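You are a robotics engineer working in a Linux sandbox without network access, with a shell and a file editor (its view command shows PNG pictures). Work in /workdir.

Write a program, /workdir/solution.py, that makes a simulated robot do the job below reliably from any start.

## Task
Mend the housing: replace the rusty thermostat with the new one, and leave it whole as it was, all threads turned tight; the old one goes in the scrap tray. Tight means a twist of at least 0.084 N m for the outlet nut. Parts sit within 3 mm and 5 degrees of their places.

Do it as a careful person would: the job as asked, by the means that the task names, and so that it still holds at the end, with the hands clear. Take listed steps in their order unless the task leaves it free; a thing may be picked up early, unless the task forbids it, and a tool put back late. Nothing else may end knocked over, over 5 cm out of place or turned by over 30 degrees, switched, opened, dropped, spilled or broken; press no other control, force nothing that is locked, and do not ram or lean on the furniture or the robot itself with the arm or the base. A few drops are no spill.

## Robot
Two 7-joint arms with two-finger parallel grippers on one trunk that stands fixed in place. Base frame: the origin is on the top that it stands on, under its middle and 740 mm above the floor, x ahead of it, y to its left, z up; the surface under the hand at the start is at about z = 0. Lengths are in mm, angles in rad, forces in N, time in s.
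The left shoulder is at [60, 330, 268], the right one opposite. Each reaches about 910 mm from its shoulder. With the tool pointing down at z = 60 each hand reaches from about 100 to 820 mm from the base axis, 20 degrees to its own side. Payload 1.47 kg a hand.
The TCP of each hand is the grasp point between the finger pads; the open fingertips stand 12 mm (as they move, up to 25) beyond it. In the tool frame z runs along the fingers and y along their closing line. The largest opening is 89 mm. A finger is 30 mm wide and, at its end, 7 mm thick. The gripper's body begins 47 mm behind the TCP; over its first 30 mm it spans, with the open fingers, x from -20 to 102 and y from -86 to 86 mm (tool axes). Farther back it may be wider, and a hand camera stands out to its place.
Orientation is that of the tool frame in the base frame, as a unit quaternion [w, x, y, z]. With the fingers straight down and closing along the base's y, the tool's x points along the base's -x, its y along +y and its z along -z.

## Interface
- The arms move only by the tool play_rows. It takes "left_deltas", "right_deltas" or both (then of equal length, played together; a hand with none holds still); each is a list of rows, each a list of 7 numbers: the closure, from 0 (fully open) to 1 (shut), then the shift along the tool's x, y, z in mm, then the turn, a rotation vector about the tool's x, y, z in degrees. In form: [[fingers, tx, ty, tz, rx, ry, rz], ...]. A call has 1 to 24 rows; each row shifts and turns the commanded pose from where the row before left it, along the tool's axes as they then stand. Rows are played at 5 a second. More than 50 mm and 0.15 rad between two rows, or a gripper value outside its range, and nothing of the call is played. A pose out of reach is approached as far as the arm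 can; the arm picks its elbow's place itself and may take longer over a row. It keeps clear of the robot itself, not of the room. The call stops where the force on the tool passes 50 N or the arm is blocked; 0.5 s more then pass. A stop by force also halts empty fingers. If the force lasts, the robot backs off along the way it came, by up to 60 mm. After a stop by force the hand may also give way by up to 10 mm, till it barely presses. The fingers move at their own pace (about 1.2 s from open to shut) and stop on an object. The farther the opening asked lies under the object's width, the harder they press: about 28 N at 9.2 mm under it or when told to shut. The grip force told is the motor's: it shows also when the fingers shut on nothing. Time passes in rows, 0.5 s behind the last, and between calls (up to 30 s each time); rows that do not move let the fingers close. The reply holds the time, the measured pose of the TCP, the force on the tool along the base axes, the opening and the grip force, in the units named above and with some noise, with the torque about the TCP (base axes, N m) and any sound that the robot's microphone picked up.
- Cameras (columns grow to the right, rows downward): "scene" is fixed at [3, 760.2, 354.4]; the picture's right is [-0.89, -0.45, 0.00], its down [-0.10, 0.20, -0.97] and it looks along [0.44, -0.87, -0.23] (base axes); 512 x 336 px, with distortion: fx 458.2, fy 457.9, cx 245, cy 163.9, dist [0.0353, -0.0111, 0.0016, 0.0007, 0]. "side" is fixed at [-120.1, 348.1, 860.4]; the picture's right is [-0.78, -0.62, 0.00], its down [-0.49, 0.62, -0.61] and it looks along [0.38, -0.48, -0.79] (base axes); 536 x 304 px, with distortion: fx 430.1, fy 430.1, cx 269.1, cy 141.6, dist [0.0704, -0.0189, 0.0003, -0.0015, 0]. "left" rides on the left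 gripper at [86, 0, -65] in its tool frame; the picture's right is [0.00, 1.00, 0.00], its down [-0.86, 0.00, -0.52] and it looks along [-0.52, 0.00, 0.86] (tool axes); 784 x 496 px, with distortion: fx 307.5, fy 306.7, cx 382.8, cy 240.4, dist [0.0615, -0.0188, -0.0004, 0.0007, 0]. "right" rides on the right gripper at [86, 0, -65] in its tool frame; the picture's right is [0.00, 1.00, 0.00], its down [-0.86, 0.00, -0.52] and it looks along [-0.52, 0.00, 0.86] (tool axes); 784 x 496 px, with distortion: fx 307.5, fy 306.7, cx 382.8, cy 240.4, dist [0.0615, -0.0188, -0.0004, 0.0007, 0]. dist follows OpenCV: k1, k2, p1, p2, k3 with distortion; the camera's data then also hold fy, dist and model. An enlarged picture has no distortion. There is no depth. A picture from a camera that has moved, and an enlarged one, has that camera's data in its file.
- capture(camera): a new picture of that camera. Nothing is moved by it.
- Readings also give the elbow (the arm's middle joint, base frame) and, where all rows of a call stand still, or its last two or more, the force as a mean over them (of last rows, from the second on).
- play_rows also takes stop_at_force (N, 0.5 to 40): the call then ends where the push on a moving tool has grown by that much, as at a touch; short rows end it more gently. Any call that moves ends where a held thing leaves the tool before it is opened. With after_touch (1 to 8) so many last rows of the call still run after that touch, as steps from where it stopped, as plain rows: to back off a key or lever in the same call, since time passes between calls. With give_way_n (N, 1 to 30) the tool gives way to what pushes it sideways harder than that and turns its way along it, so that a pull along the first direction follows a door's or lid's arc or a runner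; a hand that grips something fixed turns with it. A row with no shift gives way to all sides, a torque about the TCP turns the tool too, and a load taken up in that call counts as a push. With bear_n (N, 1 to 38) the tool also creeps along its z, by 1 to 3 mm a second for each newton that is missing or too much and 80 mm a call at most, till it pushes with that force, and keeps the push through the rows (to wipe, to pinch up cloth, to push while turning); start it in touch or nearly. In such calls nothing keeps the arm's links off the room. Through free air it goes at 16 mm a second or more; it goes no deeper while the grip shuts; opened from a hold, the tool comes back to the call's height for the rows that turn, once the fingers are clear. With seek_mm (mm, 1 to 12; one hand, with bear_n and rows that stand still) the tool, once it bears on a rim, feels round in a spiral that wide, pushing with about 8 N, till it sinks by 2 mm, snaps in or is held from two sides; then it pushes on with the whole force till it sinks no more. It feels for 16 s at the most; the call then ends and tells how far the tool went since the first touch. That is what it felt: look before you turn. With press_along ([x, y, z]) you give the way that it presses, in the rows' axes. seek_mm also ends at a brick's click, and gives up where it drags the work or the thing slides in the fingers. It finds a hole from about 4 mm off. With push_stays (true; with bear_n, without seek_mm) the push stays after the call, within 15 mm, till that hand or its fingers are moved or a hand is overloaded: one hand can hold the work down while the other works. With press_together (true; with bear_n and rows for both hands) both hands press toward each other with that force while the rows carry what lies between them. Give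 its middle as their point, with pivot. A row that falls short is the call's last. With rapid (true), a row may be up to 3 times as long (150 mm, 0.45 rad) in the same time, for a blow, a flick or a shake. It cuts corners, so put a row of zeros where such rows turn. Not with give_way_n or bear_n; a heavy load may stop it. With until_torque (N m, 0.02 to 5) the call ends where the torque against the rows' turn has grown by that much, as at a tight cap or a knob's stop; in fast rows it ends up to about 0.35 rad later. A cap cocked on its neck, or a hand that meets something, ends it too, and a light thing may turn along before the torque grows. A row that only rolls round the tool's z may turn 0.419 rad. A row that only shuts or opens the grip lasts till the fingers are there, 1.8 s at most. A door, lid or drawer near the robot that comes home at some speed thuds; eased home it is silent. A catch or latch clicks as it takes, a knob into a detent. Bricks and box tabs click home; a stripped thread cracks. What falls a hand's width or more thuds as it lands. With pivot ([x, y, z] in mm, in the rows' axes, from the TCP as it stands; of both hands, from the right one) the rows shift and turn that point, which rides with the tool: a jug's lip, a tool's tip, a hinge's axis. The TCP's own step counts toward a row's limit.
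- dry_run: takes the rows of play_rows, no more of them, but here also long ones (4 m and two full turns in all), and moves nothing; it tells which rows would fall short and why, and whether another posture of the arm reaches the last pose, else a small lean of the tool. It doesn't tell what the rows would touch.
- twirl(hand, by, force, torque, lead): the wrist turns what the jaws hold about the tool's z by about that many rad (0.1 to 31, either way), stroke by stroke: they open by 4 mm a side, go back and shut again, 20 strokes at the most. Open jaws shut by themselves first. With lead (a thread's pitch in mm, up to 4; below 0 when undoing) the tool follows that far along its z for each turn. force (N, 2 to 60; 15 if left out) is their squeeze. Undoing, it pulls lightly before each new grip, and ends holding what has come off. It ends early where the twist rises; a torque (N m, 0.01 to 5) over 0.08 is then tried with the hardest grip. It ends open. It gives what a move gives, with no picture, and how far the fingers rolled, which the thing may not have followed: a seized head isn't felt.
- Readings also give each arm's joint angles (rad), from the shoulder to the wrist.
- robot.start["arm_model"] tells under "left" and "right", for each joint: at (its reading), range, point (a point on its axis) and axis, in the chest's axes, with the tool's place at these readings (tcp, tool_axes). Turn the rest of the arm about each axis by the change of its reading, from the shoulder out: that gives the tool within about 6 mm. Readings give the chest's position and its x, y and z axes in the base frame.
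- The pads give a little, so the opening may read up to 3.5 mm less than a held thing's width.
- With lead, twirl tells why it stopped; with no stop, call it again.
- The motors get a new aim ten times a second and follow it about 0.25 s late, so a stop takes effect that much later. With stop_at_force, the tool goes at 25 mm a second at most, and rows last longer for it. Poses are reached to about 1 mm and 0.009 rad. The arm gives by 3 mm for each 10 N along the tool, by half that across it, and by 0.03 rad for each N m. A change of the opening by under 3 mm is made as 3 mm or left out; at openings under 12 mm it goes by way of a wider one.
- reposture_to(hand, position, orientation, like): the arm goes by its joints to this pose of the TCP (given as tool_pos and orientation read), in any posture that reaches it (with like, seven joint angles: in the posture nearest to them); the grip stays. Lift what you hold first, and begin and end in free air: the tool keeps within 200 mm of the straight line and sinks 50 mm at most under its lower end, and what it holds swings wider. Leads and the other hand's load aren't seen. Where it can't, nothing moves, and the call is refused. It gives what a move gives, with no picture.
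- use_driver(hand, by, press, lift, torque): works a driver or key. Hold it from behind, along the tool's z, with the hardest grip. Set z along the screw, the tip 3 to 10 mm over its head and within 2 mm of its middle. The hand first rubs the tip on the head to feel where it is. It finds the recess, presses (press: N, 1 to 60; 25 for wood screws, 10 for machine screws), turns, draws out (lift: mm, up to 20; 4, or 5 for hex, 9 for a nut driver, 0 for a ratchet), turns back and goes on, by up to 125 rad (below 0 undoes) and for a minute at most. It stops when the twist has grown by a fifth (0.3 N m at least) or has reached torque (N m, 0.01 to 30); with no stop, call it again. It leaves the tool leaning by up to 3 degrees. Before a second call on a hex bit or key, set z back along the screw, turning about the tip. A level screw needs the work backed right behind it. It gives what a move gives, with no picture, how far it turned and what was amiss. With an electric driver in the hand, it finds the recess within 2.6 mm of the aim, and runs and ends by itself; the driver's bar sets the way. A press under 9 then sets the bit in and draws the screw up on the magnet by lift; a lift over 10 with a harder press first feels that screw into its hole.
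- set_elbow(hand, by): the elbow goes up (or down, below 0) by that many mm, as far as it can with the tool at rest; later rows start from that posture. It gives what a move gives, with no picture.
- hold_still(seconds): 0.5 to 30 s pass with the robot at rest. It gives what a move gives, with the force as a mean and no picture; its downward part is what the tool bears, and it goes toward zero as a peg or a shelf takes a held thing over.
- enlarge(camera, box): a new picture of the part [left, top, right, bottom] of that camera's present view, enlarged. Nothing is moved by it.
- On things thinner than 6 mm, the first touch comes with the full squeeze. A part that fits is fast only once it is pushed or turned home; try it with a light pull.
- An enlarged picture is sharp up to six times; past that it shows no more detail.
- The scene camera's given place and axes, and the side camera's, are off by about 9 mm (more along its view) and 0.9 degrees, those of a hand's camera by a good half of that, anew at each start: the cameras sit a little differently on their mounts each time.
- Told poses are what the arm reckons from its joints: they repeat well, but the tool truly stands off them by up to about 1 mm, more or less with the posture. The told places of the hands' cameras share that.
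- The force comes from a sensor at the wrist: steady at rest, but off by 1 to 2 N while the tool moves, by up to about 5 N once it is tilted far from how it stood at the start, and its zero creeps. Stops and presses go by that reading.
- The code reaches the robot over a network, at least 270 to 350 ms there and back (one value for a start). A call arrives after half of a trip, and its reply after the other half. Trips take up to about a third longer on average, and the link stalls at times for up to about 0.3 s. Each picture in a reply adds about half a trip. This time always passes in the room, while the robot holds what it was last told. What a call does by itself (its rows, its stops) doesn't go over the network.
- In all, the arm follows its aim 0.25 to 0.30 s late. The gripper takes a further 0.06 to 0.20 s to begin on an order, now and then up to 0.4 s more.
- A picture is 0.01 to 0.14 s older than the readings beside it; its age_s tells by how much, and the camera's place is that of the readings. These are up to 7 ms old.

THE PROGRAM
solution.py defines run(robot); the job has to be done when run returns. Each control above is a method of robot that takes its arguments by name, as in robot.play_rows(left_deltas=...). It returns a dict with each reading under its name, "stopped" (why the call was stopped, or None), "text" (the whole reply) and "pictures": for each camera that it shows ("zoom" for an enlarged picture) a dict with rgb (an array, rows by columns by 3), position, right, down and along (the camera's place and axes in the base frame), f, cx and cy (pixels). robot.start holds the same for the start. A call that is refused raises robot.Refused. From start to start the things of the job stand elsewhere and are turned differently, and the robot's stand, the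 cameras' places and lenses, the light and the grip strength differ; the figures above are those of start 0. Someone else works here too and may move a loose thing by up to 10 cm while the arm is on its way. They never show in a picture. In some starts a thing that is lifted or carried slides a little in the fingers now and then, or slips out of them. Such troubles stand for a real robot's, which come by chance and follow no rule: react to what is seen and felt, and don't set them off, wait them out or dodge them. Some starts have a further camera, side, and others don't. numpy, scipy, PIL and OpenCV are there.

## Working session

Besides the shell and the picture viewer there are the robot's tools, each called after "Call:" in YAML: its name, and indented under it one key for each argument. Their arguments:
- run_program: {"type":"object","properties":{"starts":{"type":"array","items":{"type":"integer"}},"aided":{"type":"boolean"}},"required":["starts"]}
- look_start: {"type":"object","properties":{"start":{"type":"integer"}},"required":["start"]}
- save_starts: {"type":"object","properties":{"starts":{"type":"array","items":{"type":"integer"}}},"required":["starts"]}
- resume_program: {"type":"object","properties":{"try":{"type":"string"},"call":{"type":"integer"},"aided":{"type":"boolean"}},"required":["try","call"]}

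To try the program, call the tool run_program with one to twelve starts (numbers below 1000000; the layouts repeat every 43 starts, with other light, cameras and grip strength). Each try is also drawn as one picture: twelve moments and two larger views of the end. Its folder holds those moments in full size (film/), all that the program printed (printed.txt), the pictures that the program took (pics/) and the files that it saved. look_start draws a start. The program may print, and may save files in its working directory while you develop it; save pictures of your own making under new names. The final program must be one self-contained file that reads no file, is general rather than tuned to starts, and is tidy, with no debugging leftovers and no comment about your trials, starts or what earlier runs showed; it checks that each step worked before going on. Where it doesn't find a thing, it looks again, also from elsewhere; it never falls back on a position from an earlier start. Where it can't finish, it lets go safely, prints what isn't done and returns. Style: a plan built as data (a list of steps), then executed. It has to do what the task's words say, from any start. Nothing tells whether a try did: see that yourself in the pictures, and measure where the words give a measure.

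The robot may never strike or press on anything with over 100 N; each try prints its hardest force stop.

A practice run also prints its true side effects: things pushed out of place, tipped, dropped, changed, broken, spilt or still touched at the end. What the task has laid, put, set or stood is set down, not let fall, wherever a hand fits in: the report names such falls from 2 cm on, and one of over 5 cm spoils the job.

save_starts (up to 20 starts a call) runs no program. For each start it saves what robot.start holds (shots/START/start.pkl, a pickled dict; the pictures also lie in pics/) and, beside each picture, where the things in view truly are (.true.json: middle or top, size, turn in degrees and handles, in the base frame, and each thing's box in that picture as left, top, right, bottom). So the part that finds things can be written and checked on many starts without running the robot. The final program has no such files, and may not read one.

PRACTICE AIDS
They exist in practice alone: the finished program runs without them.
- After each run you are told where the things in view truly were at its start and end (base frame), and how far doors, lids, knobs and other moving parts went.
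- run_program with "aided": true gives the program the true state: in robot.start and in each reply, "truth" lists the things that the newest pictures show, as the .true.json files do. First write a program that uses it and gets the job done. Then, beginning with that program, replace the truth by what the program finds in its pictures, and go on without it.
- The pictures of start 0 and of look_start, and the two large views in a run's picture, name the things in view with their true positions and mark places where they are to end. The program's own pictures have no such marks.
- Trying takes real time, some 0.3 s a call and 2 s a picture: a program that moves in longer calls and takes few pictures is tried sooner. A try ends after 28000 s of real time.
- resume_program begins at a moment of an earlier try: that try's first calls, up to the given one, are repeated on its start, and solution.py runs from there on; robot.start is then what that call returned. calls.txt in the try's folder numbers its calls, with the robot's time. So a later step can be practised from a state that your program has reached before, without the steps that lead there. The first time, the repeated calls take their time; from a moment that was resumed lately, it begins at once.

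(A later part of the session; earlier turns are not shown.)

```bash
cd /workdir && cat src/30_arm.py src/90_debug.py
```

```text
# ---------------------------------------------------------------- the arm

FULL_OPENING = 88.8
CAMERA = pose_of((86.2, 0, -64.0), (0, -31.13, 0)) @ upright(0, 0, 0, 90)
TRAVEL_HEIGHT = 205.0
EASY_ROLL = 135.0
FINGERTIP = 25.0        # beyond the TCP
HAND = np.array([(88, 0, -68, 25), (0, -50, -40, 20), (0, 50, -40, 20), (0, 0, -100, 42), (0, 0, -190, 60)],
                float)  # balls that fill the camera, the fingers' links and the wrist, in tool axes


class Setback(Exception):
    """Something went otherwise than planned; the step may be tried again."""


class Arm:
    """One arm: it keeps the commanded pose, and how far the tool truly stands off it."""

    def __init__(self, robot, side):
        self.robot, self.side = robot, side
        self.sign = 1 if side == "left" else -1
        self.readings = dict(robot.start)
        joint = robot.start["arm_model"][side]["point"][1]
        self.shoulder = np.add(robot.start["chest position"], np.array(joint) @ robot.start["chest axes"])
        self.command = self.told()
        self.error = np.zeros(6)
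        self.opening = self.width
        self.mount = np.eye(4)

    def call(self, control, **arguments):
        try:
            reply = getattr(self.robot, control)(**arguments)
        except self.robot.Refused as refusal:
            raise Setback(f"{control} was refused: {refusal}") from refusal
        self.readings.update(reply)
        return reply

    def reading(self, name):
        return self.readings[f"{self.side}_{name}"]

    def told(self):
        w, x, y, z = self.reading("orientation")
        return pose_of(self.reading("tool_pos"), Rotation.from_quat([x, y, z, w]).as_rotvec(degrees=True))

    @property
    def width(self):
        return float(self.reading("gripper_width"))

    @property
    def pose(self):
        return nudged(self.command, self.error)

    def easy_yaw(self, position):
        """The tool's yaw at a place with the last joint in the middle of its range."""
        x, y = np.subtract(position[:2], self.shoulder[:2])
        return math.degrees(math.atan2(y, x)) + 180

    def roll(self, pose):
        """About how far the last joint is turned from its middle at a tool pose."""
        return wrap(yaw_of(pose) - self.easy_yaw(pose[:3, 3]))

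    def reaches(self, pose):
        wrist = apply(pose, (0, 0, -225)) - self.shoulder
        return length(wrist) < 706 and length(wrist[:2]) > 140

    def row(self, shift=(0, 0, 0), turn=(0, 0, 0)):
        closure = float(np.clip(1 - self.opening / FULL_OPENING, 0, 1))
        return [closure] + [round(float(value), 1) for value in (*shift, *turn)]

    def rows_through(self, goals, step):
        """Rows from the commanded pose through the goals that keep the last joint off its stops."""
        rows, now = [], self.command
        joint = self.sign * math.degrees(self.reading("joint angles")[6])
        for goal in goals:
            start, goal = now, nudged(goal, -self.error)
            sweep = wrap(yaw_of(goal) - yaw_of(start))
            joint += sweep - wrap(self.easy_yaw(goal[:3, 3]) - self.easy_yaw(start[:3, 3]))
            sweep, joint = sweep + wrap(joint) - joint, wrap(joint)
            lean = turn_of(upright(0, 0, 0, -sweep) @ goal @ inverse(start))
            way = goal[:3, 3] - start[:3, 3]
            count = math.ceil(max(length(way) / step, math.hypot(sweep, length(lean)) / 8.2, 1))
            for share in np.arange(1, count + 1) / count:
                between = nudged(nudged(start, [*way * share, *lean * share]), [0, 0, 0, 0, 0, sweep * share])
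                change = inverse(now) @ between
                rows.append(self.row(change[:3, 3], turn_of(change)))
                now = now @ pose_of(rows[-1][1:4], rows[-1][4:])
        return rows

    def play(self, rows, **options):
        """Play rows. Returns why they were stopped, or None."""
        for first in range(0, len(rows), 24):
            batch, before = rows[first:first + 24], self.told()
            reply = self.call("play_rows", **{self.side + "_deltas": batch}, **options)
            end = functools.reduce(lambda pose, row: pose @ pose_of(row[1:4], row[4:]), batch, self.command)
            if reply["stopped"]:
                self.catch_up(before, end)
                return reply["stopped"]
            self.command = end
        return None

    def catch_up(self, before, end):
        """Work out where the commanded pose was left by a call that stopped short of its end."""
        told, way = self.told(), unit(end[:3, 3] - self.command[:3, 3])
        guess = shifted(self.command, *way * (way @ (told[:3, 3] - before[:3, 3])))
        if length(turn_of(inverse(self.command) @ end)) > 3:
            guess = nudged(guess, [0, 0, 0, 0, 0, yaw_of(told) - yaw_of(guess)])
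        astray = length(guess[:3, 3] - told[:3, 3]) > 3 or length(turn_of(inverse(guess) @ told)) > 2
        self.command = told if astray else guess

    def move(self, *goals, step=45.0):
        """Go through free air."""
        stopped = self.play(self.rows_through(goals, step))
        if stopped:
            raise Setback(f"the {self.side} arm was stopped: {stopped}")
        if length(self.told()[:3, 3] - self.command[:3, 3]) > 8:
            self.command = self.told()
            raise Setback(f"the {self.side} arm fell short of its goal")

    def raised(self, pose, height):
        """A pose raised to a height, or as far as the arm reaches."""
        poses = [shifted(pose, dz=dz) for dz in np.linspace(max(height - pose[2, 3], 0), 0, 16)]
        return next(filter(self.reaches, poses), pose)

    def travel(self, goal, height=TRAVEL_HEIGHT):
        """Go up, over and down to a pose."""
        way = [self.pose, goal]
        if apart(*way) < 4 and length(turn_of(inverse(way[0]) @ goal)) < 10:
            return self.move(goal)
        near, far = sorted(way, key=lambda pose: self.raised(pose, height)[2, 3], reverse=True)
        if self.raised(far, height)[2, 3] < height - 1:
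            way.insert(1, shifted(far, *(near[:2, 3] - far[:2, 3]) / 2))
        self.move(*(self.raised(pose, height) for pose in way), goal)
        return self.raise_elbow()

    def feel(self, goal, force=4.0, step=4.0):
        """Go slowly to a pose. Returns whether something was met on the way."""
        return self.play(self.rows_through([goal], step), stop_at_force=force) is not None

    def seek(self):
        """Feel round for the way on, with what is held bearing on a rim."""
        self.play([self.row()] * 2, bear_n=6, seek_mm=3)
        self.command = self.told()

    def grip(self, opening):
        self.opening = opening
        self.play([self.row()])

    def wait(self, seconds):
        self.call("hold_still", seconds=seconds)

    def twist(self):
        """The torque about the vertical that the tool meets, as the mean of a few readings."""
        readings = []
        for _ in range(3):
            self.wait(0.5)
            readings.append(self.reading("wrist_torque")[2])
        return float(np.mean(readings))

    def raise_elbow(self):
        """Bring the elbow back over the line from shoulder to wrist, and unwind the arm if need be."""
        x, y = unit((apply(self.command, (0, 0, -150)) - self.shoulder)[:2])
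        if abs(np.subtract(self.reading("elbow"), self.shoulder) @ (-y, x, 0)) > 45:
            self.call("set_elbow", hand=self.side, by=150)
        joints = self.reading("joint angles")
        if abs(joints[2]) > 1.4 and self.command[2, 3] > TRAVEL_HEIGHT - 5:
            like = [-self.sign * math.atan2(y, x), 0.2, 0, joints[3], 0, joints[5],
                    self.sign * math.radians(self.roll(self.command))]
            self.call("reposture_to", hand=self.side, position=self.reading("tool_pos"),
                      orientation=self.reading("orientation"), like=like)
            self.command = self.told()

    def look(self, free=True):
        """A picture of the hand camera. In free air its place also tells where the tool stands."""
        picture = self.call("capture", camera=self.side)["pictures"][self.side]
        axes = Rotation.from_matrix(np.c_[picture["right"], picture["down"], picture["along"]])
        told = pose_of(picture["position"], axes.as_rotvec(degrees=True))
        tool = told @ inverse(CAMERA)
        if free:
            self.error = np.r_[tool[:3, 3] - self.command[:3, 3], turn_of(tool @ inverse(self.command))]
        return View(picture, told @ self.mount, fingers(self.width).at(tool), tool)




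# ================================================================ development harness
import pickle, os, sys, time, traceback, inspect
np.set_printoptions(suppress=True, precision=2, linewidth=200)
_ALL = {p.name: p for p in (HOUSING, TRAY, *NUTS, OUTLET, GASKET, RUSTY, NEW, NEW.fallen, RUSTY.fallen)}
_S = dict(calls=0, t=0.0, pics=0, truth=[])
def _f(p): return f"[{p[0,3]:.1f} {p[1,3]:.1f} {p[2,3]:.1f} y{yaw_of(p):.1f} t{min(tilt_of(p),180-tilt_of(p)) if tilt_of(p)>150 else tilt_of(p):.1f}]"
class _Rob:
    def __init__(s, r): s._r = r; s.start = r.start; s.Refused = r.Refused
    def __getattr__(s, n):
        f = getattr(s._r, n)
        def g(**k):
            _S['calls'] += 1
            rep = f(**k)
            if n not in ('play_rows', 'capture', 'hold_still'): print(f"{rep.get('time', 0):6.1f} #{_S['calls']} {n} {k} ->", {q: rep.get(f"{k.get('hand')}_{q}") for q in ('tool_pos', 'elbow', 'wrist_torque', 'gripper_width')}, *[l[:300] for l in rep['text'].split('\n') if not l.startswith(('left_', 'right_', 'chest', 'time'))])
            _S['t'] = rep.get('time', _S['t']); _S['truth'] = rep.get('truth', _S['truth']); _S['last'] = rep
            return rep
        return g
def _who(n=2):
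    return '<'.join(fr.function for fr in inspect.stack(0)[1:8] if not fr.function.startswith('_') and fr.function not in ('attempt','run','<genexpr>','<listcomp>'))[:40]
_play = Arm.play
def _dplay(self, rows, **o):
    r = _play(self, rows, **o)
    ex = [l[:130] for l in _S['last']['text'].split('\n') if not l.startswith(('left_', 'right_', 'chest', 'time', 'hardest')) and 'joints allow' not in l]
    print(f"{_S['t']:6.1f} #{_S['calls']} {self.side[0]} {_who():28s} {_f(self.pose)} told-cmd {self.told()[:3,3]-self.command[:3,3]} F {self.reading('wrist_force')} Tz {self.reading('wrist_torque')[2]} w {self.width} q3,7 {math.degrees(self.reading('joint angles')[2]):.0f} {math.degrees(self.reading('joint angles')[6]):.0f}", *ex)
    return r
Arm.play = _dplay
_look = Arm.look
def _dlook(self, free=True):
    v = _look(self, free); _S['pics'] += 1; v.n = _S['calls']
    pic = dict(_S['last']['pictures'][self.side]); pic['rgb'] = cv2.imencode('.png', np.asarray(pic['rgb']))[1]
    pickle.dump(dict(pic=pic, pose=v.pose, tool=v.tool, w=self.width, truth=_S['truth']), open(f"v{v.n}.pkl", 'wb'))
    print(f"       #{v.n} look err {self.error}", ' '.join(f"<{t['name']} {t['centre']} {t['yaw']} {t['tilt']}>" for t in _S['truth'] if 'centre' in t and not any(k in t['name'] for k in ('leaflet', 'board', 'tray'))))
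    return v
Arm.look = _dlook
_fit = fit; _FITS = []
def fit(model, pose, views, spread, screen=Model(), reaches=(14, 6, 3, 2, 2)):
    p, s = _fit(model, pose, views, spread, screen, reaches)
    if len(reaches) > 3:
        name = next((k for k, q in _ALL.items() if q.model is model), 'model')
        print(f"           fit {name} {_f(p)} sup {s:.2f} moved {p[:3,3]-pose[:3,3]}")
        _FITS.append((views[0].n, name, p, s, pose))
    return p, s
def _state(job):
    enc = lambda d: {k.name: v for k, v in d.items()}
    st = {k: v for k, v in job.__dict__.items() if k not in ('arms', 'arm', 'table', 'poses', 'scores', 'seated', 'held')}
    return dict(rest=st, arms=[{k: v for k, v in a.__dict__.items() if k != 'robot'} for a in job.arms], arm=job.arm and job.arm.side,
                table=job.table.__dict__, poses=enc(job.poses), scores=enc(job.scores), seated=[p.name for p in job.seated], held=job.held and job.held.name, calls=_S['calls'])
def _restore(robot, path):
    st = pickle.load(open(path, 'rb')); job = Job.__new__(Job); job.__dict__.update(st['rest'])
    job.arms = []
    for d in st['arms']:
        a = Arm.__new__(Arm); a.__dict__.update(d); a.robot = robot; job.arms.append(a)
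    job.arm = next((a for a in job.arms if a.side == st['arm']), None)
    job.table = TableMap(); job.table.__dict__.update(st['table'])
    job.poses = {_ALL[k]: v for k, v in st['poses'].items()}; job.scores = {_ALL[k]: v for k, v in st['scores'].items()}
    job.seated = {_ALL[k] for k in st['seated']}; job.held = _ALL.get(st['held']); _S['calls'] = st['calls']
    return job
_fh = Job.follow_hold
def _dfh(self, view):
    h = self.hold; _fh(self, view); d = inverse(h) @ self.hold
    if length(d[:3, 3]) > 2 or length(turn_of(d)) > 3: print('SLIDE', self.held.name, d[:3, 3], turn_of(d))
Job.follow_hold = _dfh
_attempt = attempt
def attempt(job, *step):
    i = [s[0] for s in PLAN].index(step[0])
    pickle.dump(_state(job), open(f'state{i}.pkl', 'wb'))
    print(f"=== STEP {i} {step[0]} after call {_S['calls']} t {_S['t']} cpu {time.process_time():.0f}")
    if i >= _STOP:
        if _EXPERIMENT: _EXPERIMENT(job)
        raise KeyboardInterrupt
    r = _attempt(job, *step)
    if i == 2: print('MOUNT', job.arm.mount[:3, 3], turn_of(job.arm.mount), _f(job.poses[HOUSING]), {k.name: (_f(job.poses[k]), round(v, 2)) for k, v in job.scores.items()})
    return r
_run = run
def run(robot):
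    global Job
    robot = _Rob(robot); out = sys.stdout; sys.stdout = open('log.txt', 'w', buffering=1)
    try:
        if _RESUME:
            job = _restore(robot, _RESUME[0]); _S['job'] = job
            if _EXPERIMENT: _EXPERIMENT(job)
            else:
                for step in PLAN[_RESUME[1]:]:
                    if not attempt(job, *step): print('NOT DONE'); break
        else: _run(robot)
    except KeyboardInterrupt: print('STOPPED HERE', _S['calls'])
    except Exception: traceback.print_exc(file=sys.stdout)
    pickle.dump(_FITS, open('fits.pkl', 'wb')); print('END', _S['t'], _S['calls'], 'pics', _S['pics'], 'cpu', time.process_time())
    sys.stdout = out; L = open('log.txt').read().split('\n')
    print('\n'.join([l[:120] for l in L if l.startswith(('setback', 'NOT DONE', 'END', 'STOPPED', 'SLIDE')) or 'Error' in l][-5:]))
_STOP = 99; _RESUME = None; _EXPERIMENT = None
```

```bash
cd /workdir && cat src/00_head.py src/10_solids.py && sed -n 300,316p src/40_job.py
```

```text
"""Replace the rusty thermostat of the housing with the new one.

One arm does the job with its hand camera. Parts are found by their colours and
then measured by fitting the edges of simple solid models to the pictures.
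Lengths are in mm, angles in degrees, and a pose is a 4 x 4 matrix.
"""
import dataclasses
import functools
import math

import cv2
import numpy as np
from scipy.optimize import least_squares
from scipy.spatial.transform import Rotation


# ---------------------------------------------------------------- poses

def pose_of(position=(0, 0, 0), turn=(0, 0, 0)):
    """The pose with this position and rotation vector."""
    pose = np.eye(4)
    pose[:3, :3] = Rotation.from_rotvec(turn, degrees=True).as_matrix()
    pose[:3, 3] = position
    return pose


def upright(x, y, z, yaw=0.0):
    return pose_of((x, y, z), (0, 0, yaw))


def pointing_down(position, yaw, pitch=0.0):
    """A tool pose; at yaw 0 the camera is on the -x side, and pitch leans the fingers to it."""
    return upright(*position, yaw) @ pose_of(turn=(0, 180 + pitch, 0))


def shifted(pose, dx=0.0, dy=0.0, dz=0.0):
    return pose_of((dx, dy, dz)) @ pose


def nudged(pose, step):
    """The pose shifted by step[:3] and turned about its own origin by step[3:], in base axes."""
    moved = pose_of(turn=step[3:6]) @ pose
    moved[:3, 3] = pose[:3, 3] + step[:3]
    return moved


def inverse(pose):
    return np.linalg.inv(pose)


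def apply(pose, points):
    return np.asarray(points, float) @ pose[:3, :3].T + pose[:3, 3]


def turn_of(pose):
    return Rotation.from_matrix(pose[:3, :3]).as_rotvec(degrees=True)


def yaw_of(pose):
    return math.degrees(math.atan2(-pose[0, 1], pose[1, 1]))


def tilt_of(pose):
    return math.degrees(math.acos(np.clip(pose[2, 2], -1, 1)))


def wrap(angle, period=360.0):
    return (angle + period / 2) % period - period / 2


def length(vector):
    return float(np.linalg.norm(vector))


def unit(vectors):
    return vectors / (np.linalg.norm(vectors, axis=-1, keepdims=True) + 1e-12)


def apart(a, b):
    """The level distance between two poses."""
    return length(a[:2, 3] - b[:2, 3])


# ---------------------------------------------------------------- models of the parts

STUD = 49.0
STUD_TOP = 98.5
FALLEN_TILT = 64.0
FALLEN_RIM = (0, 0, 24.8)
FALLEN = pose_of(FALLEN_RIM, (0, FALLEN_TILT, 0)) @ pose_of((0, 0, -25.4))


def ring(z, *circles, sides=40):
    """The outline at height z that is drawn tight round circles (x, y, radius)."""
    angles = (np.arange(sides) + 0.5) * 2 * math.pi / sides
    ways = np.c_[np.cos(angles), np.sin(angles)]
    circles = np.array(circles, float)
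    outer = circles[np.argmax(ways @ circles[:, :2].T + circles[:, 2], axis=1)]
    radii = outer[:, 2:] / math.cos(math.pi / sides)
    return np.c_[outer[:, :2] + radii * ways, np.full(sides, float(z))]


def oblong(z, x0, x1, y0, y1, radius=0.0):
    corners = [(x, y, radius) for x in (x0 + radius, x1 - radius) for y in (y0 + radius, y1 - radius)]
    if radius:
        return ring(z, *corners, sides=24)
    return np.array([(x1, y1, z), (x0, y1, z), (x0, y0, z), (x1, y0, z)], float)


def edge_points(starts, ends, faces_a, faces_b, sharp):
    """Rows of point, direction, the two faces' normals and sharpness, about 2 mm apart."""
    counts = np.maximum(1, np.round(np.linalg.norm(ends - starts, axis=1) / 2.03)).astype(int)
    index = np.repeat(np.arange(len(starts)), counts)
    share = np.concatenate([(np.arange(n) + 0.5) / n for n in counts])[:, None]
    way = (ends - starts)[index]
    sharp = np.broadcast_to(sharp, len(starts))
    return np.c_[starts[index] + share * way, unit(way), faces_a[index], faces_b[index], sharp[index]]


class Model:
    """Convex solids that hide one another, their edges, and patches of colour."""

    def __init__(self, solids=(), edges=None, patches=()):
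        self.solids = list(solids)
        self.edges = np.zeros((0, 13)) if edges is None else edges
        self.patches = list(patches)

    def __add__(self, other):
        return Model(self.solids + other.solids, np.r_[self.edges, other.edges], self.patches + other.patches)

    def at(self, pose):
        turn, edges = pose[:3, :3], self.edges.copy()
        edges[:, :12] = (edges[:, :12].reshape(-1, 3) @ turn.T).reshape(-1, 12)
        edges[:, :3] += pose[:3, 3]
        back = inverse(pose)
        return Model([planes @ back for planes in self.solids], edges,
                     [(colour, apply(pose, points)) for colour, points in self.patches])

    def blind(self):
        """The same solids as a mere screen."""
        return Model(self.solids)

    def hides(self, points, eye):
        hidden = np.zeros(len(points), bool)
        for planes in self.solids:
            height = points @ planes[:, :3].T + planes[:, 3] + 0.1
            rate = (eye - points) @ planes[:, :3].T + 1e-9
            crossing = -height / rate
            enters = np.where(rate < 0, crossing, 0).max(axis=1)
            leaves = np.where(rate > 0, crossing, 1).min(axis=1)
            hidden |= np.maximum(enters, 0) < np.minimum(leaves, 1)
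        return hidden

    def outline(self, eye):
        """The edge rows that are seen from a place."""
        sight = unit(eye - self.edges[:, :3])
        a = (self.edges[:, 6:9] * sight).sum(axis=1) > 0
        b = (self.edges[:, 9:12] * sight).sum(axis=1) > 0
        sharp = self.edges[:, 12]
        edges = self.edges[((a != b) & (sharp >= 0)) | (a & b & (sharp > 0))]
        return edges[~self.hides(edges[:, :3], eye)]


def solid(low, high, rims=(0, 1)):
    """The body between two rings; a rim shows always (1), as an outline only (0) or never (-1)."""
    after = lambda rows: np.roll(rows, -1, axis=0)
    sides = unit(np.cross(after(high) - low, high - after(low)))
    caps = [sign * unit(np.cross(r - r.mean(axis=0), after(r) - r).sum(axis=0))
            for sign, r in ((-1, low), (1, high))]
    normals = np.r_[sides, caps]
    planes = np.c_[normals, -(normals @ np.r_[low, high].T).max(axis=1)]
    edges = [edge_points(r, after(r), sides, np.tile(cap, (len(r), 1)), rim)
             for r, cap, rim in zip((low, high), caps, rims)]
    corner = (sides * after(sides)).sum(axis=1) < 0.7
    edges.append(edge_points(after(low), after(high), sides, after(sides), corner))
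    return Model([planes], np.concatenate(edges))


def prism(outline, top, rims=(0, 1)):
    return solid(outline, np.c_[outline[:, :2], np.full(len(outline), float(top))], rims)


def hole(outline):
    """A line on a face that looks up."""
    up = np.tile([0.0, 0.0, 1.0], (len(outline), 1))
    return Model(edges=edge_points(outline, np.roll(outline, -1, axis=0), up, up, 1))


def patch(colour, *points):
    return Model(patches=[(colour, np.concatenate([np.atleast_2d(p) for p in points]).astype(float))])


def total(models):
    return sum(models, Model())


def dots(z, radius, x=0.0, y=0.0, count=8):
    return ring(z, (x, y, radius), sides=count)


def flange(z):
    return ring(z, (0, 0, 35.9), (-STUD, 0, 11.9), (STUD, 0, 11.9), sides=64)


def stud_model():
    shank = prism(dots(62, 3.8, count=16), 97, (0, 0))
    return shank + solid(dots(97, 3.8, count=16), dots(STUD_TOP, 3, count=16), (-1, 1))


def housing_model():
    """Origin on the table between the studs, x along them, y away from the blue sensor."""
    corners = [(x, y) for x in (-1, 1) for y in (-1, 1)]
    return (prism(oblong(0, -70, 70, -50, 50, 14.5), 11, (-1, 1))
            + total(hole(dots(11, 4.25, 56 * x, 36 * y, 16)) for x, y in corners)
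            + prism(dots(11, 32.8, count=40), 50, (-1, -1))
            + prism(flange(50), 62) + hole(dots(62, 27.5, count=40))
            + total(stud_model().at(upright(x, 0, 0)) for x in (-STUD, STUD))
            + prism(dots(30, 7.2, count=20), 57.3).at(pose_of((0, 0, 28), (90, 0, 0)))
            + patch("metal", [(a * x, b * y, 11) for x, y in corners for a, b in ((64, 22), (42, 44))])
            + patch("table", [(a * x, b * y, 0) for x, y in corners for a, b in ((88, 30), (82, 60), (45, 68))]))


def gasket_model():
    return (prism(flange(0), 3) + hole(dots(3, 22.5, count=32))
            + prism(oblong(0, -12, 12, -60, -20, 5.4), 3, (-1, 1))
            + patch("green", oblong(3, -7, 7, -55, -43)))


def gasket_alone():
    return (patch("green", dots(3, 29)) + total(patch("green", [(x * 38, 0, 3), (x * 56, 0, 3)]) for x in (-1, 1))
            + patch("table", dots(0, 14, count=4)) + patch("table", [(0, 44, 0), (0, 54, 0), (-23, -48, 0), (23, -48, 0)]))


def outlet_model():
    section = lambda radius: dots(0, radius, count=32)
    bend = [pose_of((0, 15, 34), (-angle, 0, 0)) @ pose_of((0, -15, 0)) for angle in np.linspace(0, 81.8, 6)]
    path = [pose_of((0, 0, 30.5))] + bend + [bend[-1] @ pose_of((0, 0, 47.7))]
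    boss = prism(dots(8, 10.4, count=28), 19.3) + hole(dots(19.3, 4.6, count=20))
    return (prism(flange(0), 8) + total(boss.at(upright(x, 0, 0)) for x in (-STUD, STUD))
            + prism(dots(8, 28.2, count=40), 18.3, (0, 0))
            + solid(dots(18.3, 28.2, count=40), dots(30.5, 15.8, count=40), (-1, -1))
            + total(solid(apply(a, section(15.8)), apply(b, section(15.8)), (-1, -1))
                    for a, b in zip(path, path[1:]))
            + prism(section(16.9), 5, (0, 0)).at(path[-1])
            + patch("metal", [(x, y, 50 + y / 7) for x in (-8, 8) for y in (10, 25, 40, 55)])
            + patch("metal", [(x * a, y, z) for x in (-1, 1)
                              for a, y, z in ((55, 0, 15), (34, 8, 8), (34, -8, 8), (20, -15, 15))]))


def outlet_alone():
    return patch("table", [(x * a, y, 8) for x in (-1, 1) for a, y in ((72, 0), (48, -38), (18, -52), (48, 40))])


def nut_model():
    return (prism(dots(0, 8.3, count=24), 0.8, (-1, 1)) + prism(dots(0.8, 6.5, count=6), 10.3)
            + hole(dots(10.3, 4.1, count=16)))


def thermostat_model():
    return (prism(dots(24.3, 27, count=60), 26.5) + prism(dots(0, 16, count=24), 24.3).blind()
            + solid(dots(26.5, 18.6, count=40), dots(30.5, 16, count=40), (1, 1))
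            + solid(oblong(26.5, -19, 19, -6, 6), oblong(42.2, -13, 13, -6, 6), (-1, 1)))


def fallen_model():
    """A thermostat that rests on its rim and its foot; its bridge points to x and may be turned any way."""
    return (prism(dots(24.3, 27, count=60), 26.5) + prism(dots(0, 14.3, count=32), 2)
            + prism(dots(2, 14, count=16), 38).blind()).at(FALLEN)


def tray_model():
    return (solid(oblong(0, -73, 73, -73, 73, 11), oblong(27, -75, 75, -75, 75, 11))
            + patch("brass", oblong(15, -60, 60, -60, 60), dots(15, 55))
            + patch("table", oblong(15, -92, 92, -50, 50), oblong(15, -50, 50, -92, 92)))


def blob(colour, z, inner, outer):
    """Patches for a lump of one colour that stands alone on the table."""
    return patch(colour, dots(z, inner), dots(z, inner / 2, count=4)) + patch("table", dots(z, outer, count=12))


        if touched and arm.pose[2, 3] > max(tool[2, 3], FINGERTIP) + 5:
            self.table.bare &= self.table.distance(place[:3, 3]) > 50
            raise Setback(f"something is in the way of the {part.name}")
        self.let_go(place)

    def let_go(self, place):
        part, self.held = self.held, None
        self.poses[part] = place
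        self.back_off(part)

    def back_off(self, part):
        self.arm.grip(part.opening)
        self.arm.move(shifted(self.arm.pose, dz=part.hover), step=20)

    def line_up(self, height, aside):
        """Bring the held part exactly over its seat by sight. Returns the tool's pose at the seat."""
        arm, part = self.arm, self.held
```

```bash
cd /workdir && cat src/20_view.py src/25_parts.py; cat lc.sh lg.sh ed.py tr.py
```

```text
# ---------------------------------------------------------------- pictures

def colour_classes(rgb):
    """For each kind of surface, which pixels have its colour; the table's blue sets the balance."""
    red, green, blue = np.log(cv2.GaussianBlur(rgb, (0, 0), 0.8) + 6).transpose(2, 0, 1)
    warm, leafy, light = red - blue, green - (red + blue) / 2, (red + green + blue) / 3
    lit = light[::4, ::4] > np.percentile(light[::4, ::4], 45)
    bluest = lit & (warm[::4, ::4] <= np.percentile(warm[::4, ::4][lit], 35))
    warm, leafy, light = (a - np.median(a[::4, ::4][bluest]) for a in (warm, leafy, light))
    brass = ((warm > 0.8) & (leafy > 0.1)) | ((warm > 0.5) & (leafy > 0.06) & (light > 0.55))
    glare = rgb.max(axis=2) > 238
    rust = (warm > 0.65) & (leafy < 0.08) & ~brass
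    return {"table": (warm < 0.31) & (np.abs(leafy) < 0.12) & (light > -1.4) & (light < 0.55),
            "metal": ((warm > 0.3) & (warm < 0.65) & (np.abs(leafy) < 0.1)) | glare,
            "green": (warm < 0.6) & (leafy > 0.15),
            "brass": brass | glare,
            "rust": rust,
            "low": brass | rust}


class View:
    """A picture with its camera's pose and the things that stand in its way."""

    def __init__(self, picture, pose, screen, tool=None):
        self.pose, self.screen, self.tool = pose, screen, tool
        self.focal = np.array([picture["f"], picture.get("fy", picture["f"])])
        self.centre = np.array([picture["cx"], picture["cy"]])
        self.dist = np.array(picture.get("dist", np.zeros(5)), float)
        self.rgb = np.asarray(picture["rgb"])
        self.size = np.array(self.rgb.shape[1::-1])
        smooth = cv2.GaussianBlur(self.rgb.astype(np.float32), (0, 0), 0.6)
        self.tone = np.log(smooth + 25)
        self.colours = colour_classes(smooth)

    @property
    def eye(self):
        return self.pose[:3, 3]

    def project(self, points, pose=None):
        """Pixel places; points outside the field of view go far off the picture."""
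        pose = self.pose if pose is None else pose
        local = (points - pose[:3, 3]) @ pose[:3, :3]
        depth = np.maximum(local[:, 2], 1e-3)
        x, y = local[:, 0] / depth, local[:, 1] / depth
        k1, k2, p1, p2, _ = self.dist
        r = np.minimum(x * x + y * y, 3.0)
        gain = 1 + k1 * r + k2 * r * r
        x, y = np.clip(x, -9, 9), np.clip(y, -9, 9)
        bent = np.c_[x * gain + 2 * p1 * x * y + p2 * (r + 2 * x * x),
                     y * gain + 2 * p2 * x * y + p1 * (r + 2 * y * y)]
        return bent * self.focal + self.centre

    def inside(self, pixels, margin=2):
        return ((pixels > margin) & (pixels < self.size - 1 - margin)).all(axis=1)

    def has(self, colour, points, unseen=0.0):
        """1 where a point's pixel has the colour and 0 where not."""
        pixels = self.project(points)
        shown = self.inside(pixels)
        columns, rows = np.round(pixels[shown]).astype(int).T
        found = np.full(len(points), unseen, np.float32)
        found[shown] = np.where(self.covered[rows, columns], unseen, self.colours[colour][rows, columns])
        return found

    def covered(self):
        """The pixels that the hand and its load take up."""
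        columns, rows = np.meshgrid(*(np.arange(4, n, 8) for n in self.size))
        pixels = np.c_[columns.ravel(), rows.ravel()].astype(float)
        flat = cv2.undistortPoints(((pixels - self.centre) / self.focal)[:, None], np.eye(3), self.dist)[:, 0]
        far = apply(self.pose, np.c_[flat, np.ones(len(flat))] * 1000)
        mask = self.screen.hides(far, self.eye).reshape(rows.shape).astype(np.uint8)
        return cv2.resize(mask, tuple(self.size), interpolation=cv2.INTER_NEAREST) > 0

    def contrast(self, pixels, normals, reach):
        """How strongly the colour changes across each line, every half pixel within reach."""
        offsets = np.arange(-reach - 0.5, reach + 0.6, 0.5)
        across = pixels[:, None] + offsets[:, None] * normals[:, None]
        along = (normals[:, ::-1] * (1, -1))[:, None]
        tone = sum(cv2.remap(self.tone, (across + k * along).astype(np.float32), None, cv2.INTER_LINEAR,
                             borderMode=cv2.BORDER_REPLICATE) for k in (-1, 0, 1)) / 3
        change = tone[:, 2:] - tone[:, :-2]
        grey = change.mean(axis=2)
        return np.sqrt(grey ** 2 + 3 * ((change - grey[..., None]) ** 2).sum(axis=2))


class Lines:
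    """The edges of a model that a view should show, and the contrast found across them."""

    def __init__(self, view, model, pose, reach, screen):
        edges = model.outline(apply(inverse(pose), view.eye))
        points, ways = apply(pose, edges[:, :3]), edges[:, 3:6] @ pose[:3, :3].T
        pixels = view.project(points)
        along = view.project(points + 0.1 * ways) - pixels
        shown = view.inside(pixels, 4) & (np.linalg.norm(along, axis=1) > 0.02)
        shown[shown] = ~(view.screen + screen).hides(points[shown], view.eye)
        self.view, self.reach, self.origin = view, reach, pose[:3, 3]
        self.points, self.pixels = points[shown], pixels[shown]
        self.normals = unit(along[shown])[:, ::-1] * (1, -1)
        self.contrast = (view.contrast(self.pixels, self.normals, reach) if shown.any()
                         else np.zeros((0, int(4 * reach + 1))))

    def slopes(self):
        """Pixels across each line for a shift by 1 mm and a turn by 1 degree about each axis."""
        moves = [*np.eye(3), *(np.cross(axis, self.points - self.origin) * math.pi / 180 for axis in np.eye(3))]
        return np.stack([((self.view.project(self.points + 0.1 * move) - self.pixels) * self.normals).sum(axis=1)
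                         for move in moves], axis=1) * 10

    def matches(self):
        """For each line, the offset of the likeliest edge in the picture and how clear it is."""
        c = self.contrast
        offsets = np.arange(1, c.shape[1] - 1) * 0.5 - self.reach
        before, middle, after = c[:, :-2], c[:, 1:-1], c[:, 2:]
        peaks = np.where((middle >= before) & (middle > after), middle, 0)
        best = np.argmax(np.sqrt(peaks) * np.exp(-(offsets / self.reach) ** 2), axis=1)
        pick = lambda table: table[np.arange(len(best)), best]
        bend = np.minimum(pick(before) - 2 * pick(middle) + pick(after), -1e-6)
        fine = np.clip(0.25 * (pick(before) - pick(after)) / bend, -0.25, 0.25)
        return offsets[best] + fine, np.clip((pick(peaks) - 0.02) / 0.06, 0, 1)


def robust_step(slopes, offsets, clarity, spread, drift):
    """The least-squares step that brings lines onto their edges, held by a prior."""
    step = np.zeros(slopes.shape[1])
    for scale in (2.0, 1.2, 0.8, 0.6):
        weights = clarity / (1 + ((offsets - slopes @ step) / scale) ** 2) ** 2
        prior = 1 / np.maximum(spread, 1e-4) ** 2
        step = np.linalg.solve(slopes.T @ (slopes * weights[:, None]) + np.diag(prior),
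                               slopes.T @ (weights * offsets) - prior * drift)
    return step


def best_step(lines, spread):
    """The step within the spread that lays the lines on the most contrast."""
    slopes = np.concatenate([l.slopes() for l in lines])
    contrast = np.minimum(np.concatenate([l.contrast for l in lines]), 0.12).astype(np.float32)
    reach, rows = lines[0].reach, np.arange(len(slopes))[:, None]
    random, step = np.random.default_rng(0), np.zeros(6)
    for share in (1.0, 0.5, 0.25, 0.12):
        blur = cv2.GaussianBlur(contrast, (31, 1), 0.5 + 0.5 * share * reach)
        blur[:, [0, -1]] = contrast.mean()
        trials = np.r_[[step], step + share * spread * random.normal(size=(500, 6))]
        columns = np.clip(np.round(2 * (slopes @ trials.T + reach)), 0, 4 * reach).astype(int)
        step = trials[np.argmax(blur[rows, columns].sum(axis=0))]
    return step


def fit(model, pose, views, spread, screen=Model(), reaches=(14, 6, 3, 2, 2)):
    """Refine a pose on the model's edges. Returns it and the share of the edges that were found.

    spread tells how far off the pose may be: mm along and degrees about the base axes."""
    spread, drift, support = np.array(spread, float), np.zeros(6), 0.0
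    for reach in reaches:
        lines = [Lines(view, model, pose, reach, screen) for view in views]
        if sum(len(l.points) for l in lines) < 15:
            return pose, 0.0
        if reach > 4:
            step = best_step(lines, spread * reach / reaches[0])
        else:
            slopes = np.concatenate([l.slopes() for l in lines])
            offsets, clarity = np.concatenate([l.matches() for l in lines], axis=1)
            step = robust_step(slopes, offsets, clarity, spread, drift)
            support = float(np.mean(clarity * (np.abs(offsets - slopes @ step) < 0.8)))
        pose, drift = nudged(pose, step), drift + step
    return pose, support


def likely_places(view, model, around, radius, yaws, cell, count=3):
    """The upright poses near a place at which the picture best shows the model's colours."""
    margin = int(max(np.abs(points[:, :2]).max() for _, points in model.patches) * 1.5 / cell) + 1
    side = 2 * int(radius / cell) + 1
    steps = (np.arange(side + 2 * margin) - side // 2 - margin) * cell
    xs, ys = np.meshgrid(around[0] + steps, around[1] + steps, indexing="ij")

    @functools.cache
    def layer(colour, z):
        found = view.has(colour, np.c_[xs.ravel(), ys.ravel(), np.full(xs.size, z)], unseen=0.3)
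        return cv2.GaussianBlur(found.reshape(xs.shape), (0, 0), 0.6)

    def agreement(colour, points):
        cells = np.round(points[:, :2] / cell).astype(int) + margin
        return sum(layer(colour, 6.0 * round(z / 6))[i:i + side, j:j + side]
                   for (i, j), z in zip(cells, points[:, 2])) / len(points)

    best, best_yaw = np.zeros((side, side)), np.zeros((side, side))
    for yaw in yaws:
        turn = upright(0, 0, 0, yaw)
        score = math.prod(0.1 + agreement(colour, apply(turn, points)) for colour, points in model.patches)
        best_yaw[score > best] = yaw
        best = np.maximum(best, score)
    places = []
    for _ in range(count):
        i, j = np.unravel_index(np.argmax(best), best.shape)
        if best[i, j] < 0.55 ** len(model.patches):
            break
        places.append(upright(xs[i + margin, 0], ys[0, j + margin], 0, best_yaw[i, j]))
        best[max(0, i - 5):i + 6, max(0, j - 5):j + 6] = 0
    return places


def fingers(opening):
    """The room that the fingers take up, in tool axes."""
    tip = 26 - max(0.0, opening - 30) ** 2 / 300
    inner = opening / 2 - 0.5
    finger = (solid(oblong(-12, -17, 18, inner, inner + 19), oblong(tip, -16, 16, inner, inner + 9))
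              + solid(oblong(-47, -20, 22, inner, inner + 52), oblong(-12, -17, 20, inner, inner + 21)))
    return (finger + finger.at(upright(0, 0, 0, 180))).blind()


# ---------------------------------------------------------------- the parts

@dataclasses.dataclass(frozen=True, eq=False)
class Part:
    """A thing of the job. Its grasp is a tool pose in its own axes, its seat a pose in the housing's."""
    name: str
    model: Model
    alone: Model = Model()          # colours that show only where it stands alone on the table
    period: float = 360.0           # it looks the same when turned by this much
    round: bool = False             # its colours don't tell how it is turned
    radius: float = 70.0            # the room it takes on the table
    seat: np.ndarray = None
    grasp: np.ndarray = None
    width: float = 0.0              # between the shut jaws
    opening: float = 0.0            # of the jaws on the way to it
    hover: float = 45.0             # the height over the grasp at which the fingers are clear of it
    entry: float = 0.0              # the height over its seat at which it first meets the housing
    fallen: "Part" = None           # the same thing when it lies on its side


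def nut(name, x):
    return Part(name, nut_model(), blob("brass", 5, 5, 16), period=60, round=True, radius=25,
                seat=upright(x, 0, 85), grasp=pointing_down((0, 0, 26.5), 90), width=13, opening=24, hover=25, entry=13.5)


def thermostat(name, colour):
    fallen = Part("fallen " + name, fallen_model(), blob(colour, 24, 12, 42), round=True, width=54, opening=72)
    return Part(name, thermostat_model(), blob(colour, 24, 17, 40), period=180, round=True, radius=45, fallen=fallen,
                seat=upright(0, 0, 35), grasp=pointing_down((0, 0, 56.3), 0), width=12, opening=30, entry=3)


HOUSING = Part("housing", housing_model())
TRAY = Part("scrap tray", tray_model(), period=90)
NUTS = (nut("first nut", -STUD), nut("second nut", STUD))
OUTLET = Part("outlet", outlet_model(), outlet_alone(), seat=upright(0, 0, 65),
              grasp=pointing_down((0, 8, 61), 90), width=32, opening=52, entry=33.5)
GASKET = Part("gasket", gasket_model(), gasket_alone(), radius=65, seat=upright(0, 0, 62),
              grasp=pointing_down((0, -51, 22), -90), width=24, opening=33, entry=36.5)
RUSTY = thermostat("rusty thermostat", "rust")
NEW = thermostat("new thermostat", "brass")


def colour_share(view, model, pose):
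    """How well the least fitting patch of a model shows its colour."""
    if not view.inside(view.project(pose[None, :3, 3]), 15)[0]:
        return 0.0
    return min(float(view.has(colour, apply(pose, points), unseen=0.5).mean()) for colour, points in model.patches)


def recognise(view, part, model, around, radius, screen=Model(), slack=1.0, taken=()):
    """The upright pose near a place where a part shows best, and how well (0 if nowhere).

    taken lists poses of things that look alike, each with the distance to keep from it."""
    yaws = [0] if part.round else np.arange(0, part.period, 7.5)
    best = None, 0.0
    for place in likely_places(view, model, around, radius, yaws, 2.5 if part.radius < 30 else 4):
        if any(apart(place, other) < near for other, near in taken):
            continue
        turns = np.arange(0, part.period, 20) if part.round else [0]
        spread = (3 + 2 * slack, 3 + 2 * slack, 2 * slack, 0.2, 0.2, 6)
        rough = [fit(model, place @ upright(0, 0, 0, turn), [view], spread, screen, (14, 6, 3)) for turn in turns]
        pose, _ = max(rough, key=lambda result: result[1])
        pose, support = fit(model, pose, [view], (1, 1, slack, 0.2, 0.2, 3), screen, (5, 3, 2, 2))
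        score = support * min(1.0, colour_share(view, model, pose) / 0.45)
        if score > best[1]:
            best = pose, score
    return best


class TableMap:
    """Where pictures have shown the bare table, and where at most something low stands on it."""
    CELL, CORNER, SHAPE = 5.0, np.array([-100.0, -600.0]), (220, 240)

    def __init__(self):
        self.cells = self.CORNER + self.CELL * np.moveaxis(np.indices(self.SHAPE), 0, -1)
        self.bare, self.low = np.zeros(self.SHAPE, bool), np.zeros(self.SHAPE, bool)

    def add(self, view):
        points = np.c_[self.cells.reshape(-1, 2), np.zeros(self.bare.size)]
        near = np.linalg.norm(points - view.eye, axis=1) < 2 * view.eye[2]
        self.bare |= (near & (view.has("table", points) > 0)).reshape(self.SHAPE)
        self.low |= (near & (view.has("low", points) > 0)).reshape(self.SHAPE)

    def distance(self, place):
        return np.linalg.norm(self.cells - place[:2], axis=2)

    def room(self, free):
        """For each cell, the distance to the nearest one that isn't free; specks don't count."""
        free = cv2.morphologyEx(np.pad(free, 3).astype(np.uint8), cv2.MORPH_CLOSE, np.ones((3, 3), np.uint8))
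        return self.CELL * cv2.distanceTransform(free, cv2.DIST_L2, 5)[3:-3, 3:-3]

    def at(self, table, places):
        index = np.clip(np.round((places - self.CORNER) / self.CELL).astype(int), 0, np.array(self.SHAPE) - 1)
        return table[index[..., 0], index[..., 1]]


# usage: sh lc.sh run start from to keep-regex  -> compact log; keep-regex = truth names to keep
sh lg.sh $1 $2 $3 $4 | grep -v set_elbow | K="${5:-zzz}" python3 -c "
import sys,re,os
for l in sys.stdin:
    l=l.rstrip()
    l=re.sub(r'<([a-z]+ [a-z]+) (\[[^>]*)>',lambda m:'<'+m.group(1).split()[-1]+m.group(2).replace('.0','').replace(',','')+'>' if re.search(os.environ['K'],m.group(1)) else '',l)
    l=re.sub(r' Tz \S+| q3,7 \S+ \S+|look err \[[^]]*\]| moved .*|stopped in row.*','',l)
    l=re.sub(r'^ *([\d.]+ #\d+) \w ([a-z_]+(<[a-z_]+)?)\S*',r'\1 \2',l); l=re.sub(' +',' ',l)
    sys.stdout.write(l.replace(' sup ',' ').replace(' fit ',' | ') if l.startswith(' fit') else '\n'+l[:150])
"
echo
# usage: sh lg.sh run start [from-step [to-step]]
awk -v a="${3:-0}" -v b="${4:-99}" '/^=== STEP/{s=$3} s>=a && s<=b' runs/$1_start$2/log.txt | sed -e 's/ \(left\|right\) joints allow.*//' -e 's/told-cmd \[[^]]*\] //' -e 's/move<travel<go/go/' 
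def sub(path, a, b, n=1):
    path='/workdir/src/'+{'H':'00_head.py','S':'10_solids.py','V':'20_view.py','P':'25_parts.py','A':'30_arm.py','J':'40_job.py','D':'90_debug.py'}.get(path,path)
    s=open(path).read(); assert s.count(a)>=1, 'missing: '+a; assert n!=1 or s.count(a)==1, 'many: '+a
    open(path,'w').write(s.replace(a,b))
def between(path, a, b, new):
    path='/workdir/src/'+{'H':'00_head.py','S':'10_solids.py','V':'20_view.py','P':'25_parts.py','A':'30_arm.py','J':'40_job.py','D':'90_debug.py'}.get(path,path)
    s=open(path).read(); assert s.count(a)==1, 'start: '+a; i=s.index(a); j=s.index(b,i+len(a)) if b else len(s)
    open(path,'w').write(s[:i]+new+s[j:])
# usage: python3 tr.py run_start name-regex [from-step to-step]  -> truth of matching things whenever it changes
import sys,re
L=open(f'runs/{sys.argv[1]}/log.txt').read().split('\n'); a=int(sys.argv[3]) if len(sys.argv)>3 else 0; b=int(sys.argv[4]) if len(sys.argv)>4 else 99
n=int(sys.argv[5]) if len(sys.argv)>5 else 30
s=0; last=None; t=''
for l in L:
    if l.startswith('=== STEP'): s=int(l.split()[2])
    if not a<=s<=b: continue
    m=re.match(r' *([\d.]+) #\d+ \w (\S+)',l)
    if m: t=m.group(1)+' '+m.group(2)[:24]
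    if l.startswith(('setback','===')): print(l[:100]); n-=1
    if 'look err' in l:
        x=' '.join(q for q in re.findall(r'<[^>]*>',l) if re.search(sys.argv[2],q)).replace('.0','')
        if x!=last: print(t,l.split()[0],x); n-=1
        last=x
    if n<=0: break
```

```bash
cd /workdir && for s in 1 4 11 45 48 51 52 56; do sh lg.sh 019 $s 7 7 | grep "fit rusty" | tail -1; done; grep -c . runs/019_start4/log.txt; grep "=== STEP" runs/019_start4/log.txt
```

```text
           fit rusty thermostat [759.0 47.5 3.7 y-151.3 t0.1] sup 0.72 moved [ 1.04 -0.11 -0.28]
           fit rusty thermostat [834.7 27.5 4.1 y-154.8 t0.1] sup 0.71 moved [ 0.56 -0.05  0.11]
           fit rusty thermostat [243.1 -254.4 3.6 y107.9 t0.0] sup 0.74 moved [-1.05  0.74 -0.39]
           fit rusty thermostat [803.9 43.8 4.0 y-153.0 t0.0] sup 0.73 moved [-0.37 -0.08 -0.  ]
           fit rusty thermostat [246.1 -255.7 3.7 y107.6 t0.0] sup 0.65 moved [-0.5  -0.11 -0.31]
           fit rusty thermostat [245.7 -255.3 3.8 y107.4 t0.0] sup 0.69 moved [-0.13  0.13 -0.16]
           fit rusty thermostat [245.6 -253.6 4.1 y108.1 t0.0] sup 0.77 moved [0.17 0.66 0.09]
           fit rusty thermostat [244.7 -253.9 4.1 y109.7 t0.0] sup 0.75 moved [-0.55  0.83  0.08]
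617
=== STEP 0 find the housing after call 0 t 0.0 cpu 0
=== STEP 1 choose the arm after call 5 t 8.0 cpu 4
=== STEP 2 calibrate the hand camera after call 6 t 12.2 cpu 4
=== STEP 3 take off the first nut after call 15 t 33.7 cpu 8
=== STEP 4 take off the second nut after call 43 t 124.2 cpu 9
=== STEP 5 take off the outlet after call 71 t 217.2 cpu 10
=== STEP 6 take off the gasket after call 104 t 315.4 cpu 12
=== STEP 7 put the rusty thermostat in the scrap tray after call 121 t 347.8 cpu 13
=== STEP 8 seat the new thermostat after call 145 t 389.7 cpu 14
=== STEP 9 put the gasket back after call 167 t 423.7 cpu 16
=== STEP 10 put the outlet back after call 185 t 455.0 cpu 17
=== STEP 11 screw on the first nut after call 202 t 486.6 cpu 18
=== STEP 12 screw on the second nut after call 283 t 654.0 cpu 21
=== STEP 13 take the hand away after call 344 t 792.5 cpu 24
```

```bash
cd /workdir && cat dv.py; for s in 1 4 11 45 48 51 52 56; do echo $s $(sh lg.sh 019 $s 7 7 | grep "look err" | awk '{print $1}' | tr '\n' ' ') $(sh lg.sh 019 $s 7 7 | grep "fit scrap" | tail -1); done
```

```text
from eng import *
import pickle
def campose(pic):
    T=np.eye(4); R=np.c_[pic['right'],pic['down'],pic['along']]; u,s,vt=np.linalg.svd(R); T[:3,:3]=u@vt; T[:3,3]=pic['position']; return T
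CAM=np.eye(4); CAM[:3,:3]=np.c_[[0,1,0],[-.8565,0,-.5162],[-.5162,0,.8565]]; CAM[:3,3]=[86,0,-65]
def load(run,name,w=88.8):
    d=pickle.load(open(f'/workdir/runs/{run}/{name}.pkl','rb')); pic=d['pic']; T=campose(pic); st=d['st']; h=d.get('h')
    if h:
        w=st[h+'_gripper_width']; q=st[h+'_orientation']; tool=np.eye(4); tool[:3,:3]=Rotation.from_quat([*q[1:],q[0]]).as_matrix(); tool[:3,3]=st[h+'_tool_pos']
    else: tool=T@inverse(CAM)
    v=View(pic,T,fingers(w).at(tool)); v.told=T; v.tool=tool; v.truth=st.get('truth',[]); v.name=run+'/'+name; v.w=w
    return v
def draw(v,items,scale=2,box=None,screen=Model(),pad=30):
    L=[Lines(v,m,p,2,screen) for m,p in items]
    px=np.concatenate([l.pixels for l in L])
    if box is None:
        if len(px)==0: box=[0,0,784,496]
        else:
            lo=np.maximum(px.min(0)-pad,0).astype(int); hi=np.minimum(px.max(0)+pad,v.size).astype(int); box=[*lo,*hi]
    x0,y0,x1,y1=box; scale=min(784/(x1-x0),600/(y1-y0))
    im=(255*(v.rgb[y0:y1,x0:x1]/255.)**0.75).astype(np.uint8)
    im=cv2.resize(im,None,fx=scale,fy=scale,interpolation=cv2.INTER_CUBIC)
    for l in L:
        if not len(l.pixels): continue
        o,c=l.matches()
        for p,oo,cc in zip(l.pixels,o,c):
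            q=((p-[x0,y0]+0.5)*scale-0.5)*16
            cv2.circle(im,(int(q[0]),int(q[1])),16,(0,255,0) if cc>0.5 and abs(oo)<0.8 else (255,0,0),-1,cv2.LINE_AA,4)
    out=np.zeros((600,784,3),np.uint8); im=im[:600,:784]; out[:im.shape[0],:im.shape[1]]=im
    cv2.putText(out,getattr(v,'name',''),(5,18),0,0.6,(255,255,0),1)
    return out
def sheet(ims,nc=2,name='/tmp/o.png'):
    ims=list(ims)
    while len(ims)%nc: ims.append(ims[0]*0)
    im=np.vstack([np.hstack(ims[i:i+nc]) for i in range(0,len(ims),nc)])
    if im.shape[1]>1600: im=cv2.resize(im,None,fx=1600/im.shape[1],fy=1600/im.shape[1],interpolation=cv2.INTER_AREA)
    cv2.imwrite(name,im[...,::-1])
def V(run,n):
    d=pickle.load(open(f'/workdir/runs/{run}/v{n}.pkl','rb')); pic=dict(d['pic']); pic['rgb']=cv2.imdecode(pic['rgb'],1)
    v=View(pic,d['pose'],fingers(d['w']).at(d['tool']),d['tool']); v.truth=d['truth']; v.name=f'{run}/{n}'; v.w=d['w']; return v
def F(run): return pickle.load(open(f'/workdir/runs/{run}/fits.pkl','rb'))
def f(p): return f"[{p[0,3]:.1f} {p[1,3]:.1f} {p[2,3]:.1f} y{yaw_of(p):.1f} t{tilt_of(p):.1f}]"
np.set_printoptions(suppress=True, precision=2, linewidth=200)
1 #125 #127 #129 #135 #137 #143 fit scrap tray [769.7 61.1 2.3 y90.1 t0.0] sup 0.94 moved [-3.24 -1.56 2.35]
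4 #123 #125 #127 #129 #131 #137 #139 #145 fit scrap tray [867.8 58.8 1.5 y0.4 t0.2] sup 0.95 moved [ 0.26 -3.36 -0.2 ]
11 #121 #123 #125 #131 #133 #139 fit scrap tray [258.5 -269.7 -0.4 y90.0 t0.1] sup 0.96 moved [-0.31 0.86 0.84]
45 #118 #120 #122 #128 #130 #136 fit scrap tray [820.7 58.2 -0.8 y0.0 t0.2] sup 0.96 moved [ 1.48 -0.67 -0.79]
48 #119 #121 #123 #129 #131 #137 fit scrap tray [259.6 -269.9 -0.2 y-0.0 t0.1] sup 0.96 moved [-1.94 0.68 1.21]
51 #125 #127 #129 #135 #137 #143 fit scrap tray [258.8 -270.4 0.1 y-0.0 t0.2] sup 0.95 moved [-1.91 0.07 1.49]
52 #123 #125 #127 #133 #135 #141 fit scrap tray [259.9 -269.7 0.4 y0.3 t0.2] sup 0.95 moved [-1.12 -1.02 0.88]
56 #121 #123 #125 #131 #133 #139 fit scrap tray [257.8 -270.0 0.4 y-0.4 t0.1] sup 0.95 moved [-2.27 -0.11 1.43]
```

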